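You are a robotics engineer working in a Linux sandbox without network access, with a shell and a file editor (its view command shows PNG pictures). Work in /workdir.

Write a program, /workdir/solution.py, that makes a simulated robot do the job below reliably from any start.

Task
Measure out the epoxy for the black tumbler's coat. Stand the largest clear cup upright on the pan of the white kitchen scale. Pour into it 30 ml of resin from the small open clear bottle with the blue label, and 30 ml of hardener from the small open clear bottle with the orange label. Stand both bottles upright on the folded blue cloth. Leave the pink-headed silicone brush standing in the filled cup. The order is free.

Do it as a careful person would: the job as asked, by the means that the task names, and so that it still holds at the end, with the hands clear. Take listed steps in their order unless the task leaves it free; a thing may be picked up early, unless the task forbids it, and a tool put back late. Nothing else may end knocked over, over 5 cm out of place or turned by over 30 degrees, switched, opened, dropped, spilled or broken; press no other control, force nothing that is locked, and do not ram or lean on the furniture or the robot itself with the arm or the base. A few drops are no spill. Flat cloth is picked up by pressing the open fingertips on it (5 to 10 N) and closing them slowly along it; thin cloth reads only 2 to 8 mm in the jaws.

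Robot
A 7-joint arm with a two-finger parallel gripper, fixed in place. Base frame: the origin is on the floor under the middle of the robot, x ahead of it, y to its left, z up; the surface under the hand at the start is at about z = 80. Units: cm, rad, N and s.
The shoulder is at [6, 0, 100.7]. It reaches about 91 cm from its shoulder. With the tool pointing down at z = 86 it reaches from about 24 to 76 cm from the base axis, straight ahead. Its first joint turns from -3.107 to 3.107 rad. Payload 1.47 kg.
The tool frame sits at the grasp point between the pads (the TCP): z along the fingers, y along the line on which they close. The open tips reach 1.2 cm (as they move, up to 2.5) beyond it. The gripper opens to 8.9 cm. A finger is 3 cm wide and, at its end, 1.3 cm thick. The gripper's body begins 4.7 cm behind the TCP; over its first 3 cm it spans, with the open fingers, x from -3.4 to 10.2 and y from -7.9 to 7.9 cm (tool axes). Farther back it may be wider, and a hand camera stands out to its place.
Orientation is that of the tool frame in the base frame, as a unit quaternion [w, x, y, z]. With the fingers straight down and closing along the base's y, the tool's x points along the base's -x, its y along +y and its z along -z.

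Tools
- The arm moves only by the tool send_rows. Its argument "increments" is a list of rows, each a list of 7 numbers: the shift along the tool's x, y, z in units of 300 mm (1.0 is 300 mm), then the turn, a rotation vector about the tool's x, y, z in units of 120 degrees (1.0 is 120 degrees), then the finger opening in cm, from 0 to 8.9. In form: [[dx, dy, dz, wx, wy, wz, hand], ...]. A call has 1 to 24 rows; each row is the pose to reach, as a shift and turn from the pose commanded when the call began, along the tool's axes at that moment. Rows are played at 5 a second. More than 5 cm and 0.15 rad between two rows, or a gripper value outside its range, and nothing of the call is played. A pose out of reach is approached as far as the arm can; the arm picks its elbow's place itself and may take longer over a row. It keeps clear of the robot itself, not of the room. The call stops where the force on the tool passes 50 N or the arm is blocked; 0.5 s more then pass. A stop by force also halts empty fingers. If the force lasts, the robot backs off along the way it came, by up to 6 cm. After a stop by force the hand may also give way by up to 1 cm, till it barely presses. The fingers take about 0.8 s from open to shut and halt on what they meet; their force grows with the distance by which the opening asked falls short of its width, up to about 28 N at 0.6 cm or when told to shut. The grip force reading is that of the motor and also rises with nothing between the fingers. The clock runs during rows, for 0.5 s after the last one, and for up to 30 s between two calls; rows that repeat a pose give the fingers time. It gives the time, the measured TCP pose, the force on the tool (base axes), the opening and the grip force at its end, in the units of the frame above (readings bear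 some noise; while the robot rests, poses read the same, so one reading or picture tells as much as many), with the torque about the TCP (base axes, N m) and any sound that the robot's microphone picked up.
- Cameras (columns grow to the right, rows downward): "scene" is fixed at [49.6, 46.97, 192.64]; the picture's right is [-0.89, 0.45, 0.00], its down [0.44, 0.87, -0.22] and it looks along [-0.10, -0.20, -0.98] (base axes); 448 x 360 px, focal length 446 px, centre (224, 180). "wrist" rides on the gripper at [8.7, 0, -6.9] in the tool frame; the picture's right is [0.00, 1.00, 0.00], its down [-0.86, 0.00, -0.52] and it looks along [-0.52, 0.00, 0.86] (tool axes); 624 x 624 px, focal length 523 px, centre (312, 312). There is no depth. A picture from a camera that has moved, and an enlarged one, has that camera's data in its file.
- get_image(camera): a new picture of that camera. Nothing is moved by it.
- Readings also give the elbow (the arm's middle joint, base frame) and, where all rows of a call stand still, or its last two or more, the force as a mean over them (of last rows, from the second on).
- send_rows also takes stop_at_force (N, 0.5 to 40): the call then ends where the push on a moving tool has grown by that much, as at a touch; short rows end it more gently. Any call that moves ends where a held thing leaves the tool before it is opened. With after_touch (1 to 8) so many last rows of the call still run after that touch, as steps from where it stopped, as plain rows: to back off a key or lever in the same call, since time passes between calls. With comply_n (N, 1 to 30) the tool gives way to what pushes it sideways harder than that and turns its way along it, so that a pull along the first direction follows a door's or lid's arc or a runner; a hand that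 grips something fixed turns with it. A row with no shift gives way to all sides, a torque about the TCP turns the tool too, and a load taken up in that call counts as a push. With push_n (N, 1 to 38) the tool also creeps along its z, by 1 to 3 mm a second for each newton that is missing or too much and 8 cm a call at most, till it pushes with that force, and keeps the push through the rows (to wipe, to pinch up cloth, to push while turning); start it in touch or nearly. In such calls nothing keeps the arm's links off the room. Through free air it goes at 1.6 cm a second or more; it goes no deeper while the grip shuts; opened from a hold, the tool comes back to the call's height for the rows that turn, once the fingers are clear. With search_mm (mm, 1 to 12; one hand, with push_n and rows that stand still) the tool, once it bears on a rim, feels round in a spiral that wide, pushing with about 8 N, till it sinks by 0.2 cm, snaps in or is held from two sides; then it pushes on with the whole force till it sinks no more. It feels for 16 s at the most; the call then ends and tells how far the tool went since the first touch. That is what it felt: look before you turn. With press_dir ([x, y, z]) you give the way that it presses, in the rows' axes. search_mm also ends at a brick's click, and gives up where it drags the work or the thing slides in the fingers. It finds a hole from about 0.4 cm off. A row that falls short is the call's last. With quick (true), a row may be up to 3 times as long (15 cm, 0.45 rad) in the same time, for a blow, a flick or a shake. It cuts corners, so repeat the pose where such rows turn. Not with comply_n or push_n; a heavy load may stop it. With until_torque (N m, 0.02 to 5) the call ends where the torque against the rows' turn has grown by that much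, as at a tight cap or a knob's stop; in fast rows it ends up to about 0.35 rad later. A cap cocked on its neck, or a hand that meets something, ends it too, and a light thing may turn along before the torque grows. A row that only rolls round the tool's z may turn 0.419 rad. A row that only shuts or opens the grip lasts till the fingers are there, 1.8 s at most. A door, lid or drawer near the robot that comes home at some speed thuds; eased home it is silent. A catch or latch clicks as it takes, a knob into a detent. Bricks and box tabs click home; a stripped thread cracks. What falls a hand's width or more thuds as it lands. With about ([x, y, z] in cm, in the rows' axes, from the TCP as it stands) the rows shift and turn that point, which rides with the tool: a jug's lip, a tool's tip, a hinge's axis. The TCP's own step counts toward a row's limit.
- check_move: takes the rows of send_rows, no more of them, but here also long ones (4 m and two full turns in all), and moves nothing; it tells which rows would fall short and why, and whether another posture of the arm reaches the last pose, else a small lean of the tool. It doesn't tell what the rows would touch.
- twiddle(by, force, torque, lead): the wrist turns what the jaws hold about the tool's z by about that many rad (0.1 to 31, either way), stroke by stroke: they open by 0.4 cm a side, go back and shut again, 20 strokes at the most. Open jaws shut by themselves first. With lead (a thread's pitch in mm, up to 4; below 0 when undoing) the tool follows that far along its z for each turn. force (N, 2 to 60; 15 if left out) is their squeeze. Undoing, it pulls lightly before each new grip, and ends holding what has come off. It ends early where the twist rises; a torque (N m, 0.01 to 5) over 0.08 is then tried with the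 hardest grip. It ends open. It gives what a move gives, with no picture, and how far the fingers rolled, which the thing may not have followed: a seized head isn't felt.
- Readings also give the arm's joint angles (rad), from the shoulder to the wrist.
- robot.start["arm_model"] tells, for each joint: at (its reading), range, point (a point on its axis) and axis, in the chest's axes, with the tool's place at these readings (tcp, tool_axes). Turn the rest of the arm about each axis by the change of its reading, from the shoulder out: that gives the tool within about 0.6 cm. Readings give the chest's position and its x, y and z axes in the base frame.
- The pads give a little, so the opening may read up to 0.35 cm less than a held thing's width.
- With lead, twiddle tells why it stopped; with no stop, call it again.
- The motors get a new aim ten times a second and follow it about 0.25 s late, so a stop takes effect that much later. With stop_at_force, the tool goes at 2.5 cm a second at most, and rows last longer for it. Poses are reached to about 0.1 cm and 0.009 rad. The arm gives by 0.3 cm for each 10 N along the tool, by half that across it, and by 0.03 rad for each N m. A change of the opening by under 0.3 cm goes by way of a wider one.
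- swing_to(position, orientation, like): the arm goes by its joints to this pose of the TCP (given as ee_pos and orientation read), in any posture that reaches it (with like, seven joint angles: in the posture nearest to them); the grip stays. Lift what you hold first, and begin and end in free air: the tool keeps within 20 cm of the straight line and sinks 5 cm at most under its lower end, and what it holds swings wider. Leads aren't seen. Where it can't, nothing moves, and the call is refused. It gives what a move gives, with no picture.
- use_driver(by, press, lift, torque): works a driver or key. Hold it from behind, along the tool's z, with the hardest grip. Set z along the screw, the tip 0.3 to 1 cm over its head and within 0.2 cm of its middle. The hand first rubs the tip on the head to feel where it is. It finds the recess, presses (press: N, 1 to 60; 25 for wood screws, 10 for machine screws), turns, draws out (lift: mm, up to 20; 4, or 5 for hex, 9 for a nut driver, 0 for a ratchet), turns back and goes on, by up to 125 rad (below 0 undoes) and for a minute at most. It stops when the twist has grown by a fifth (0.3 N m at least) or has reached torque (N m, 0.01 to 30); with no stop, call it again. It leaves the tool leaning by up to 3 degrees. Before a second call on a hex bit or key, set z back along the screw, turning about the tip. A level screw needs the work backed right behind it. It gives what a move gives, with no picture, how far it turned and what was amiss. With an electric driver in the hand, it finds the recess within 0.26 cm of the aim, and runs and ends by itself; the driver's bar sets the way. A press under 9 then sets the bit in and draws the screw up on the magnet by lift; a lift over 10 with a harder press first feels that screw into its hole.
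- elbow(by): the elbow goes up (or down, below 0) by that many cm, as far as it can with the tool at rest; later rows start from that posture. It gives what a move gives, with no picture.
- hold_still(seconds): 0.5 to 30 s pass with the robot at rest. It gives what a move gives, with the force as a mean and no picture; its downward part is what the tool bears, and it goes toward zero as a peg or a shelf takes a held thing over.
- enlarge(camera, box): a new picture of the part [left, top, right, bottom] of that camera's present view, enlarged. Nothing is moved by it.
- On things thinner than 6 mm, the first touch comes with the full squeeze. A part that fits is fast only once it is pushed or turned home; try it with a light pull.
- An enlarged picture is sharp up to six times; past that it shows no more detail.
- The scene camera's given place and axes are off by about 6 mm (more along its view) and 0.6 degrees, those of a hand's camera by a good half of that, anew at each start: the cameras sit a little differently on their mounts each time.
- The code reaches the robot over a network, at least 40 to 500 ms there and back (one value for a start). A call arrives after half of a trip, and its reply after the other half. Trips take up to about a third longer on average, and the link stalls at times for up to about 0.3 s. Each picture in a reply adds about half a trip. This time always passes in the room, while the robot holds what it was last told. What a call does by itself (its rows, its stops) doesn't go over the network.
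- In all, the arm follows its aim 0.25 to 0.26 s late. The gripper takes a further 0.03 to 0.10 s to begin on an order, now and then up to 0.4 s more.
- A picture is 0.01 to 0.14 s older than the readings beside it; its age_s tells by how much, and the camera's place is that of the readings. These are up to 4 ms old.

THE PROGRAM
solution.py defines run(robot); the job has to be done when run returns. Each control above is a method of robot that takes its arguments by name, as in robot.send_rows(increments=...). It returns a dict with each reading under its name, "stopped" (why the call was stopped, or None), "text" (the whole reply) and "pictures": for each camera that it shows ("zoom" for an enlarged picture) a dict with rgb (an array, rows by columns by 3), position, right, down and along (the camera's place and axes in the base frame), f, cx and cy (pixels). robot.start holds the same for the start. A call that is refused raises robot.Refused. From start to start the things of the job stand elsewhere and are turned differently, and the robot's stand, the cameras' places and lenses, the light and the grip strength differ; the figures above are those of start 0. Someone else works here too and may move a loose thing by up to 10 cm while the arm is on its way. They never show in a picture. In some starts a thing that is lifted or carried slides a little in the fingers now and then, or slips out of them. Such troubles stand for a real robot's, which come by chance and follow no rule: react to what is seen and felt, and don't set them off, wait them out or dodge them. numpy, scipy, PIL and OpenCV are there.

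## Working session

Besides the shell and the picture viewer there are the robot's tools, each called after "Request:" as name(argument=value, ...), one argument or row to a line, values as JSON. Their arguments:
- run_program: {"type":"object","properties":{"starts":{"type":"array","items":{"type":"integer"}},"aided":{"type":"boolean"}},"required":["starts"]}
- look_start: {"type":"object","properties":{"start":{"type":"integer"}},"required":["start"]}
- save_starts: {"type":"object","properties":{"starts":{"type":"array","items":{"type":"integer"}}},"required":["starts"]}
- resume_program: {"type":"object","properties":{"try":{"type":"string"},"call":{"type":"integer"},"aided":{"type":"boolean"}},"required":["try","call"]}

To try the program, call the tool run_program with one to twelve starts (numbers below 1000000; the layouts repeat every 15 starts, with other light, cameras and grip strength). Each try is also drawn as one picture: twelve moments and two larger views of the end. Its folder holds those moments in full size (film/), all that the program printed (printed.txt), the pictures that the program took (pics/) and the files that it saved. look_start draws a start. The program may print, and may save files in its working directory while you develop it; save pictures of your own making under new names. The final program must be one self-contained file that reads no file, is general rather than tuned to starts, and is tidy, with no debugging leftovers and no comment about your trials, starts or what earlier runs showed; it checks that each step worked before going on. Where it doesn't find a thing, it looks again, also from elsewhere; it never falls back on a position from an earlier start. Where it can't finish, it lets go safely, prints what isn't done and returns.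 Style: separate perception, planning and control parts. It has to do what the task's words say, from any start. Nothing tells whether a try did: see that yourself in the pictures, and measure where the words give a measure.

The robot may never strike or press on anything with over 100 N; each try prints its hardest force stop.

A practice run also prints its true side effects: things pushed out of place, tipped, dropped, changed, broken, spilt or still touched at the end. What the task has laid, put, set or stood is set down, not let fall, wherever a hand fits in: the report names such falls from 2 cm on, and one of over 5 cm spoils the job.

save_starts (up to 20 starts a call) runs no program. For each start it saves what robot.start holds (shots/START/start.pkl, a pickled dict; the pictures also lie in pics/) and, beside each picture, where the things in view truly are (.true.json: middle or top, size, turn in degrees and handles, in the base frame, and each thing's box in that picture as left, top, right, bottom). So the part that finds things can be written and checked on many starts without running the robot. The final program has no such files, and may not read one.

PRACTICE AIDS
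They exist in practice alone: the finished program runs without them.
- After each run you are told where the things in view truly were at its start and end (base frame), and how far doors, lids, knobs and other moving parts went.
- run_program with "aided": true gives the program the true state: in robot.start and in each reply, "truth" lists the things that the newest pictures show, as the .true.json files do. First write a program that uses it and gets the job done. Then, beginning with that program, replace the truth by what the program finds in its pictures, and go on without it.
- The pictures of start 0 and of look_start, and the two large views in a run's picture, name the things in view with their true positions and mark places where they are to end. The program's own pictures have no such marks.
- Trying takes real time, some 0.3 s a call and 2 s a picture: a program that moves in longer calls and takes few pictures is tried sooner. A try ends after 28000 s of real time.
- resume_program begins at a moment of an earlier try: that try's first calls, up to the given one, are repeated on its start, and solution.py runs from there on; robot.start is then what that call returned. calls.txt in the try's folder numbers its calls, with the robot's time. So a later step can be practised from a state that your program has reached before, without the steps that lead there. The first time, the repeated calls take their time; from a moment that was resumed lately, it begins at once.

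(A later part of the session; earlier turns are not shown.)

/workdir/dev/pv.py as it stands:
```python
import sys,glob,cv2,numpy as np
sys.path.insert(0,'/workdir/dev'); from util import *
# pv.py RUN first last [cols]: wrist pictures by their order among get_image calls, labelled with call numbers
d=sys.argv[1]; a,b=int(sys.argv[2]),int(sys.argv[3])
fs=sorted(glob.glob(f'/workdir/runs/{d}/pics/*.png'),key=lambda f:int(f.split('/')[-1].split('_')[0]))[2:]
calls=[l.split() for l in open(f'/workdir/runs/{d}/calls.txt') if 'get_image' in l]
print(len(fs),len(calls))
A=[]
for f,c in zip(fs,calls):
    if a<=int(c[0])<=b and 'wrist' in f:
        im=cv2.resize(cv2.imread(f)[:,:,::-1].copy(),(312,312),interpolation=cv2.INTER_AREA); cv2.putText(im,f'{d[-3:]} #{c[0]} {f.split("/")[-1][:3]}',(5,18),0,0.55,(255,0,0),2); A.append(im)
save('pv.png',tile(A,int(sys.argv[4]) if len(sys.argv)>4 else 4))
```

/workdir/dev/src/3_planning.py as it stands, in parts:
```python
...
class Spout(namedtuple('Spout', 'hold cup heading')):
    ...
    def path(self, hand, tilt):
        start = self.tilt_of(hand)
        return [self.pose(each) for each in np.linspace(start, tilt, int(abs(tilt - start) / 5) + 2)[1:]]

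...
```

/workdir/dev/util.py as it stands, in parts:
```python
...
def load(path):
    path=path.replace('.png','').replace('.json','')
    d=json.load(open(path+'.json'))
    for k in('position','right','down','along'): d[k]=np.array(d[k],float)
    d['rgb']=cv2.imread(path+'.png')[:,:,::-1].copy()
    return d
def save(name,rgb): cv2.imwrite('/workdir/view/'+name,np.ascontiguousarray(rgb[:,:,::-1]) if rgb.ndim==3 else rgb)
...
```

View /workdir/view/fin_w.png

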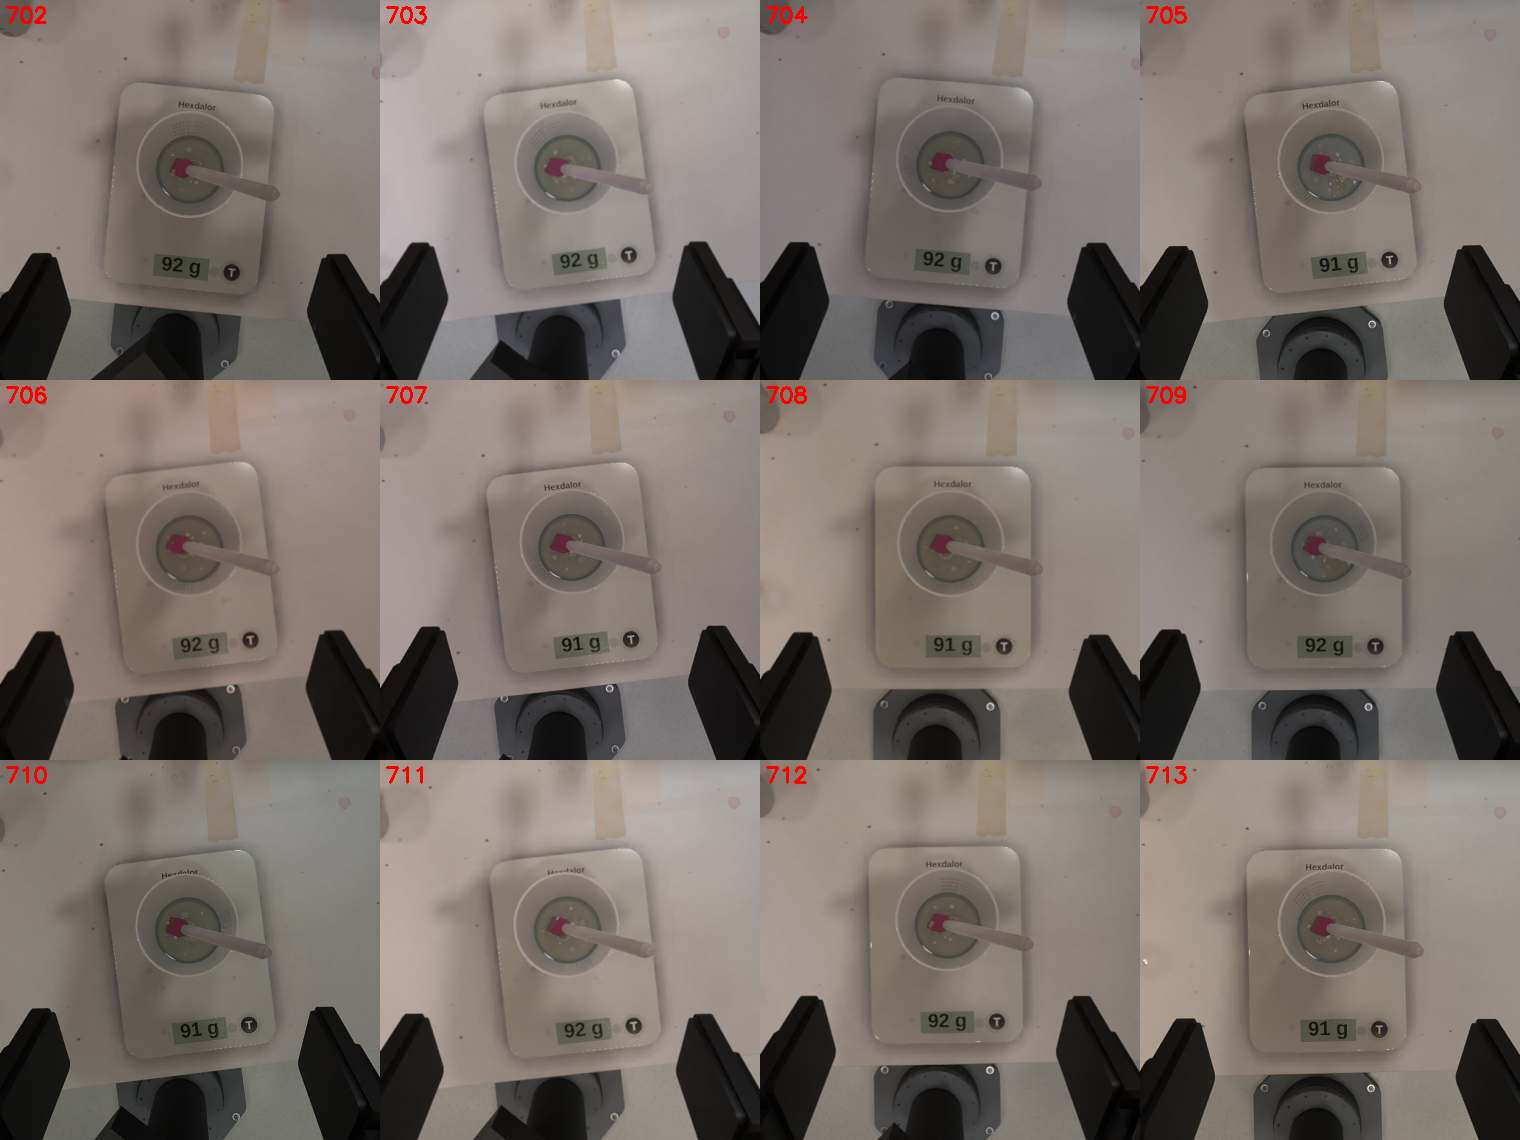

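View /workdir/view/fin_s.png

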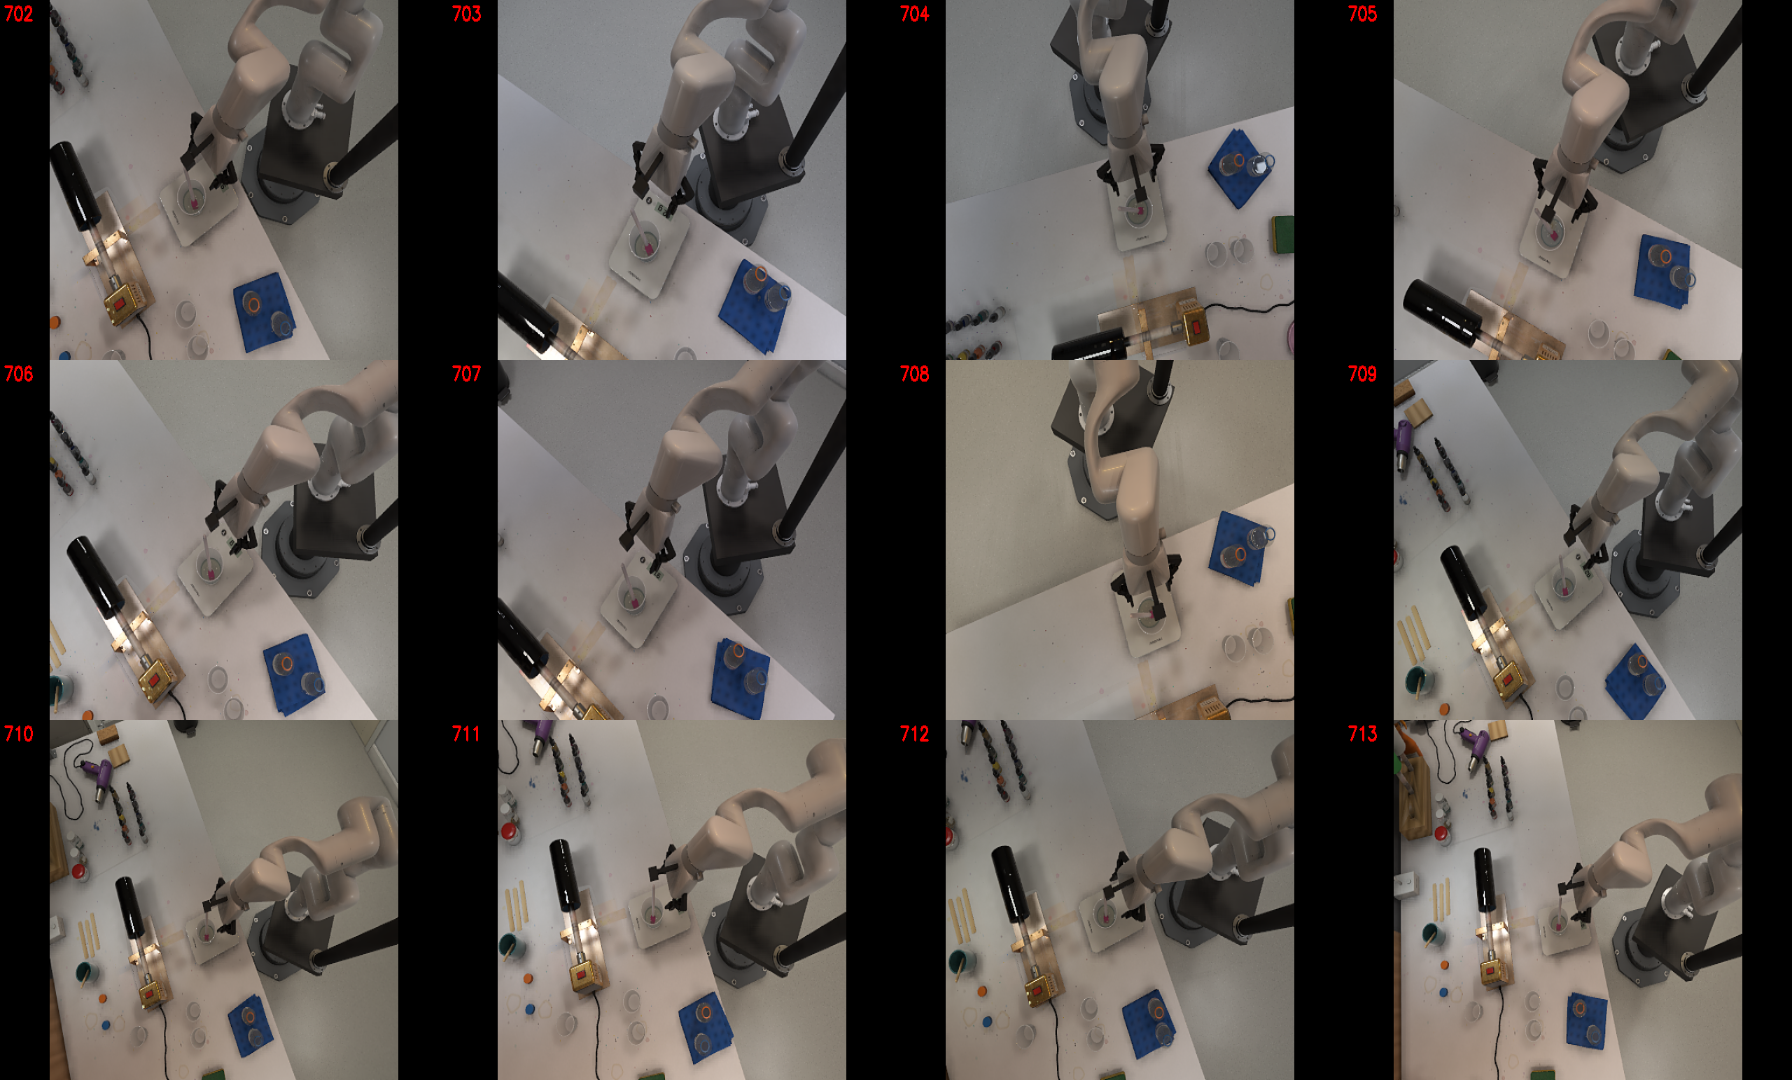

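View /workdir/view/pv.png

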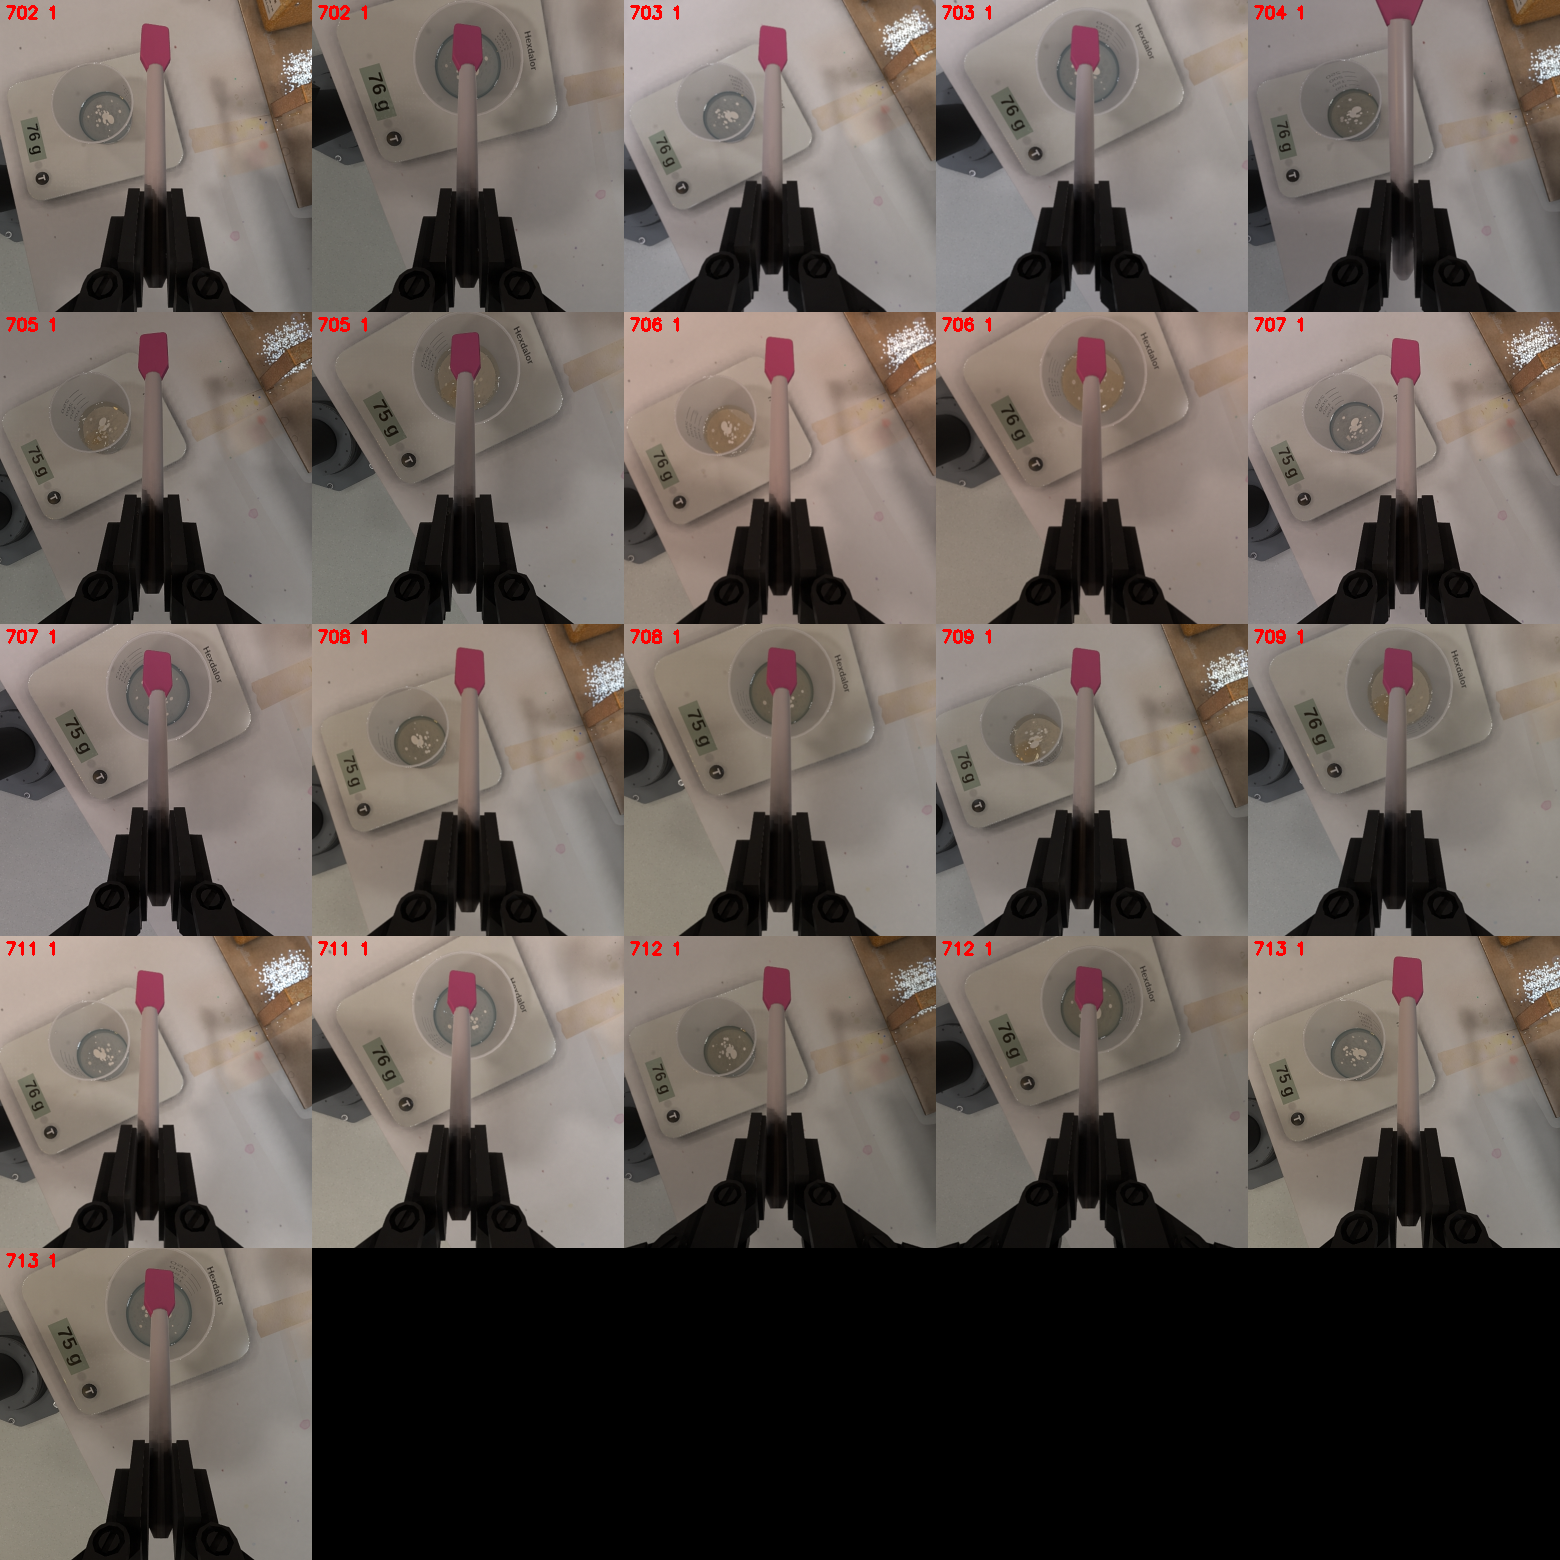

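```bash
cd /workdir && python3 dev/pv.py 059_start713 33 63 4; cp view/pv.png view/pv1.png; python3 dev/pv.py 059_start704 228 300 6; cp view/pv.png view/pv2.png; grep -il "densit\|g/ml\|enlarge" dev/*.py dev/src_v0*/* 2>/dev/null; grep -h "GRAMS\b.*=\|DENSITY" -B1 dev/src_v024/* dev/src_v034/* dev/final_a.py | head -20; grep -l enlarge runs/*/calls.txt | head; grep -rhi " ml" runs/*/printed.txt shots/0/pics/*.true.json | sort | uniq -c | head
```

```text
96 96
107 107
dev/e1.py
dev/e4.py
dev/e5.py
dev/e6.py
dev/exp1.py
# The weight of 30 ml of each part; resin is the denser one.
GRAMS = {'resin': 31.0, 'hardener': 30.0}
--
# The weight of 30 ml of each part; resin is the denser one.
GRAMS = {'resin': 31.0, 'hardener': 30.0}
--
# The weight of 30 ml of each part; resin is the denser one.
GRAMS = {'resin': 31.0, 'hardener': 30.0}
runs/003_start0/calls.txt
runs/007_start2/calls.txt
runs/007_start4/calls.txt
runs/009_start0/calls.txt
runs/022_start50/calls.txt
runs/023_start50/calls.txt
```

View /workdir/view/pv1.png

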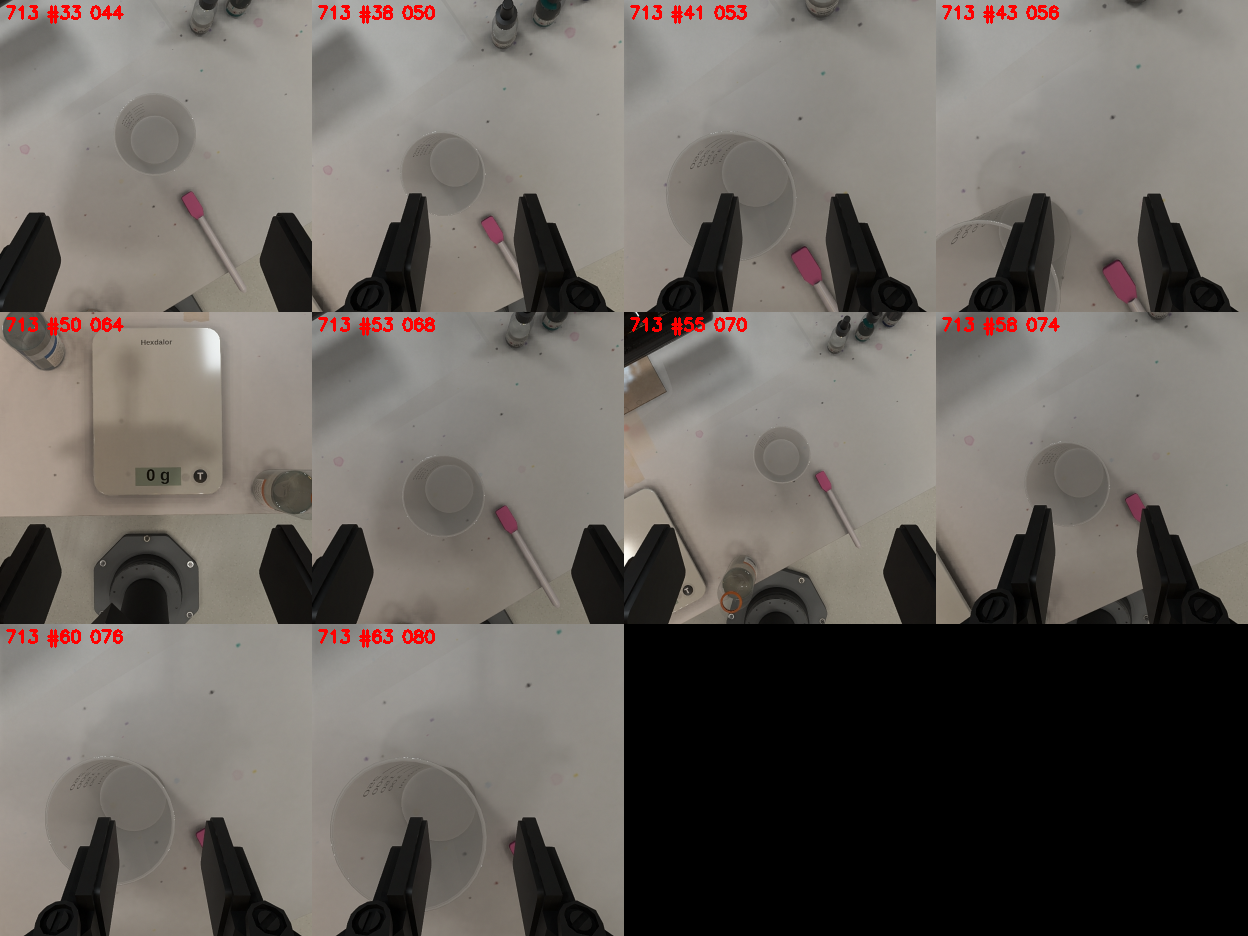

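View /workdir/view/pv2.png

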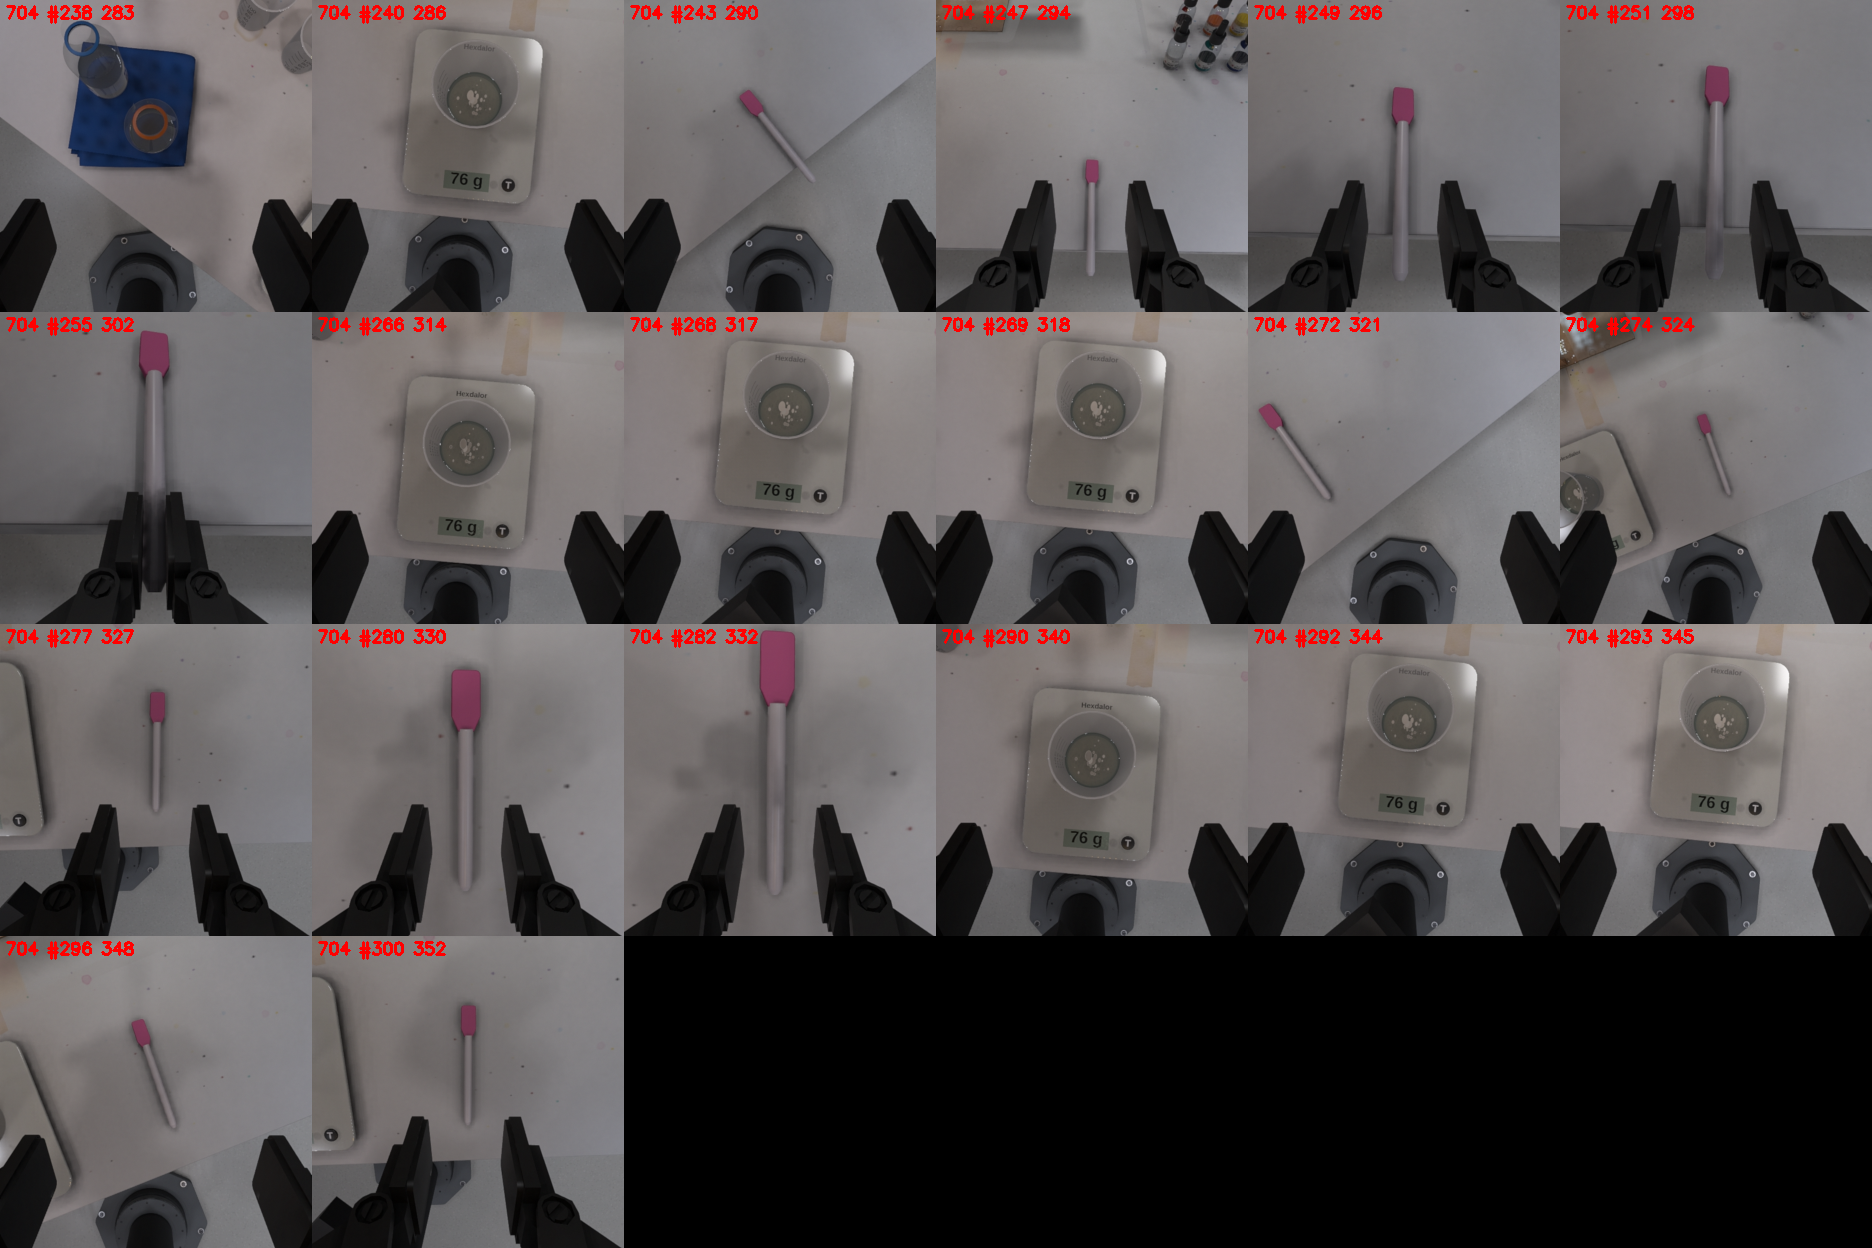

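```bash
cd /workdir && cat dev/e6.py | cut -c1-220; echo -----; cat dev/exp1.py | cut -c1-220; for r in 007_start2 007_start4 009_start0 022_start50 023_start50; do echo == $r; tail -12 runs/$r/printed.txt | cut -c1-200; ls runs/$r runs/$r/pics | grep -i "zoom" | head -20 | tr '\n' ' '; done; ls dev/data/022pics | head -30
```

```text
def look(robot,a,c,yaw,n=125,dist=13,z=89.5):
    R=side_R(D(yaw),D(8)); p=np.array(c)-R[:,2]*dist; p[2]=z
    a.go([p[0],p[1],105],R);a.go(p); st(a,'look')
    pic=robot.get_image(camera='wrist')['pictures']['wrist']
    u,v=np.clip(project(pic,c),n,624-n)
    robot.enlarge(camera='wrist',box=[int(u-n),int(v-n),int(u+n),int(v+n)])
    a.go([p[0],p[1],105])
def run(robot):
    a=Arm(robot)
    pan=np.array([50.1,35.9,81.8]); P=D(30)
    robot.get_image(camera='wrist')
    a.go([a.p[0],a.p[1],106])
    look(robot,a,pan+[0,0,3.5],0)
    b=np.array([64.3,29.3,87.5]); yaw=az(b)+D(50); R=side_R(yaw,P)
    pre=b-R[:,2]*9
    a.go([pre[0],pre[1],106],side_R(az(b),D(70))); a.go(pre+[0,0,10],R); a.go(pre); robot.get_image(camera='wrist'); a.go(b,step=1.5); a.grip(0); st(a,'grip')
    a.go(b+[0,0,13],step=1.5)
    lipT=side_R(0,P).T@np.array([1.17,0,6.3])
    h=D(45)+D(32); hd=np.array([np.cos(h),np.sin(h),0])
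    def pose(th):
        Rr=side_R(h,P+D(th)); z=np.interp(th,[0,30,50,65,78,90],[106,104,98.5,95.5,93.8,93.4])
        lip=pan-hd*1.5; lip[2]=z
        return lip-Rr@lipT,Rr
    a.go(*pose(0),step=2.5); st(a,'over')
    a.rows([pose(t) for t in np.arange(3,78,3)]); robot.get_image(camera='wrist')
    for th in (86,88,90,92,94,96,98,100,102):
        a.rows([pose(t) for t in (th-6,th-4,th-2)]+[pose(th)]*11+[pose(th-4)]+[pose(th-9)]*9)
        r=robot.get_image(camera='wrist'); print(th,a.last['time_s'])
    a.rows([pose(t) for t in np.arange(90,-1,-3.)]); st(a,'up')
    a.go(b+[0,0,13],R); a.go(b+[0,0,1]); a.go(b-[0,0,1],step=.3,stop_at_force=3); a.grip(8.9); a.go(pre); robot.get_image(camera='wrist'); a.go(pre+[0,0,14])
    a.go([38,30,106],side_R(az(pan),D(70)))
    look(robot,a,pan+[0,0,3.5],0)
-----
def run(robot):
    arm=Arm(robot)
    if 'ee_pos' not in robot.start: arm.wait(0.5)
    cup=np.array([43.0,28.8,81.8]); arm.grip(8.9)
    arm.swing(view_pose(cup,110))
    for hd in (135,):
        h=deg(hd)
        R=hand_turn(h,deg(36))@turn([0,0,np.pi]); p=cup-9.5*level(h)+UP*7.2
        x,y,z,w=map(float,Rotation.from_matrix(R).as_quat())
        arm.reply=robot.swing_to(position=[*map(float,at_height(p,108))],orientation=[w,x,y,z])
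        print(arm.reply['joint angles'],arm.reply['ee_pos'])
        arm.move(Pose(p+UP*3,R)); arm.picture()
        arm.move(Pose(p,R),step=1); arm.picture(); print(arm.reply['ee_pos'],arm.reply['wrist_force'])
        robot.enlarge(camera='wrist',box=[162,150,462,450])
        arm.move(Pose(at_height(p,108),R))
== 007_start2
== 007_start4
ERR 0.4804048241408041 0.005789312060894737 time_s: 33.9
ee_pos: [45.0, 26.52, 103.57]
orientation: [0.021, 0.778, -0.028, 0.628]
wrist_force: [-0.3, 0.7, -0.6]
ft_torque: [-0.03, 0.01, 0.04]
opening: 8.89
grip_force: 0.1
joint angles: [1.038, -0.302, -0.072, 2.588, -1.778, 1.047, 2.279]
elbow: [4.41, -3.44, 130.3]
joints allow a turn about the tool's z of: [0.698, -5.236]
chest position: [0.01, -0.01, 100.71]
chest axes: [[1.0, 0.0, 0.0], [0.0, 1.0, 0.0], [0.0, 0.0, 1.0]]
== 009_start0
orientation: [-0.309, 0.678, 0.538, 0.394]
wrist_force: [-0.6, 0.3, 0.1]
ft_torque: [-0.01, 0.0, 0.02]
opening: 5.12
grip_force: 26.8
joint angles: [0.339, 0.518, -0.105, 1.836, 1.517, 0.916, -2.196]
elbow: [24.1, 5.85, 123.52]
joints allow a turn about the tool's z of: [5.236, -0.873]
chest position: [0.01, -0.01, 100.7]
chest axes: [[1.0, 0.0, 0.0], [0.0, 1.0, 0.0], [0.0, 0.0, 1.0]]
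STOPPED stopped in row 6: the force on the tool changed by as much as was asked; the commanded pose now lies on the row's line, as far along as the tool got
look t 312.4 p [37.24, 35.73, 89.6] err [ 0.01 -0.17  0.1 ] open 8.85 gf 0.1 F [-0.9, -0.7, 0.3] q [-0.726, -0.546, 2.016, 2.461, -1.515, 0.916, 2.74]  
== 022_start50
[0.169, 0.422, -0.089, 1.347, 0.775, 1.981, 0.948] [49.73, 22.13, 108.04]
[49.79, 22.1, 89.04] [0.0, -1.1, -0.7]
205_zoom.json 205_zoom.png == 023_start50
[0.182, 0.426, -0.11, 1.346, 0.78, 1.986, 0.946] [49.74, 22.09, 108.04]
[49.72, 22.06, 88.96] [-0.4, -1.2, -1.0]
146_zoom.json 146_zoom.png 202_wrist.json
202_wrist.png
204_wrist.json
204_wrist.png
205_zoom.json
205_zoom.pngls: cannot access 'runs/007_start2/pics': No such file or directory
ls: cannot access 'runs/007_start4/pics': No such file or directory
ls: cannot access 'runs/009_start0/pics': No such file or directory
```

```bash
cd /workdir && python3 - <<'E'
import sys,glob,cv2,numpy as np
sys.path.insert(0,'dev'); from util import *
A=[]
for f in ('runs/022_start50/pics/205_zoom','runs/023_start50/pics/146_zoom'):
    p=load(f); print({k:(np.round(v,3).tolist() if k!='rgb' else v.shape) for k,v in p.items() if k in('position','right','down','along','f','cx','cy','rgb')})
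    A.append(cv2.resize(p['rgb'],(900,900),interpolation=cv2.INTER_CUBIC))
save('a.png',np.hstack(A))
E
head -3 runs/022_start50/calls.txt; cat runs/021_start50/printed.txt runs/020_start50/printed.txt 2>/dev/null; ls -d runs/*start50; cat runs/019_start50/printed.txt; grep POUR runs/019_start50/log.txt
```

```text
{'position': [57.38, 14.56, 86.12], 'right': [-0.704, -0.711, 0.0], 'down': [-0.063, 0.063, 0.996], 'along': [-0.708, 0.701, -0.089], 'f': 1087.7, 'cx': 312.0, 'cy': 337.0, 'rgb': (624, 624, 3)}
{'position': [57.26, 14.46, 86.08], 'right': [-0.71, -0.704, 0.003], 'down': [-0.062, 0.067, 0.996], 'along': [-0.701, 0.707, -0.092], 'f': 1087.7, 'cx': 312.0, 'cy': 337.0, 'rgb': (624, 624, 3)}
1 3.5 s swing_to
2 3.6 s get_image
3 7.0 s swing_to
Poured: 31 g of resin, 30 g of hardener
Done.
a 222.1 110.15664542517912
w 223.3 110.15664542517912
w 224.6 110.15664542517912
w 226.3 110.15664542517912
w 229.0 110.15664542517912
w 233.7 110.15664542517912
back3 234.6 107.10053889221231
back8 235.5 102.3901950542386
back15 236.7 94.80992767844877
w 239.4 94.80992767844877
runs/019_start50
runs/020_start50
runs/021_start50
runs/022_start50
runs/023_start50
Setback: the hardener is not to be seen
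Setback: the hardener is not to be seen
Setback: the hardener is not to be seen
Setback: the hardener is not to be seen
Setback: the hardener is not to be seen
Setback: the hardener is not to be seen
Setback: the brush has been moved
Setback: the hardener is not to be seen
Poured: 32 g of resin, 30 g of hardener
Not done: pour the hardener and stand its bottle on the cloth
POUR tilt=89.0 shown=19 poured=5 onset=85.0
POUR tilt=93.0 shown=31 poured=17 onset=85.0
POUR tilt=93.6 shown=39 poured=25 onset=85.4
POUR tilt=92.4 shown=44 poured=30 onset=85.0
POUR tilt=90.8 shown=44 poured=30 onset=85.5
POUR tilt=91.3 shown=46 poured=32 onset=84.9
POUR tilt=89.0 shown=46 poured=0 onset=86.0
POUR tilt=91.0 shown=62 poured=16 onset=82.1
POUR tilt=90.6 shown=63 poured=17 onset=84.1
POUR tilt=92.5 shown=76 poured=30 onset=82.8
```

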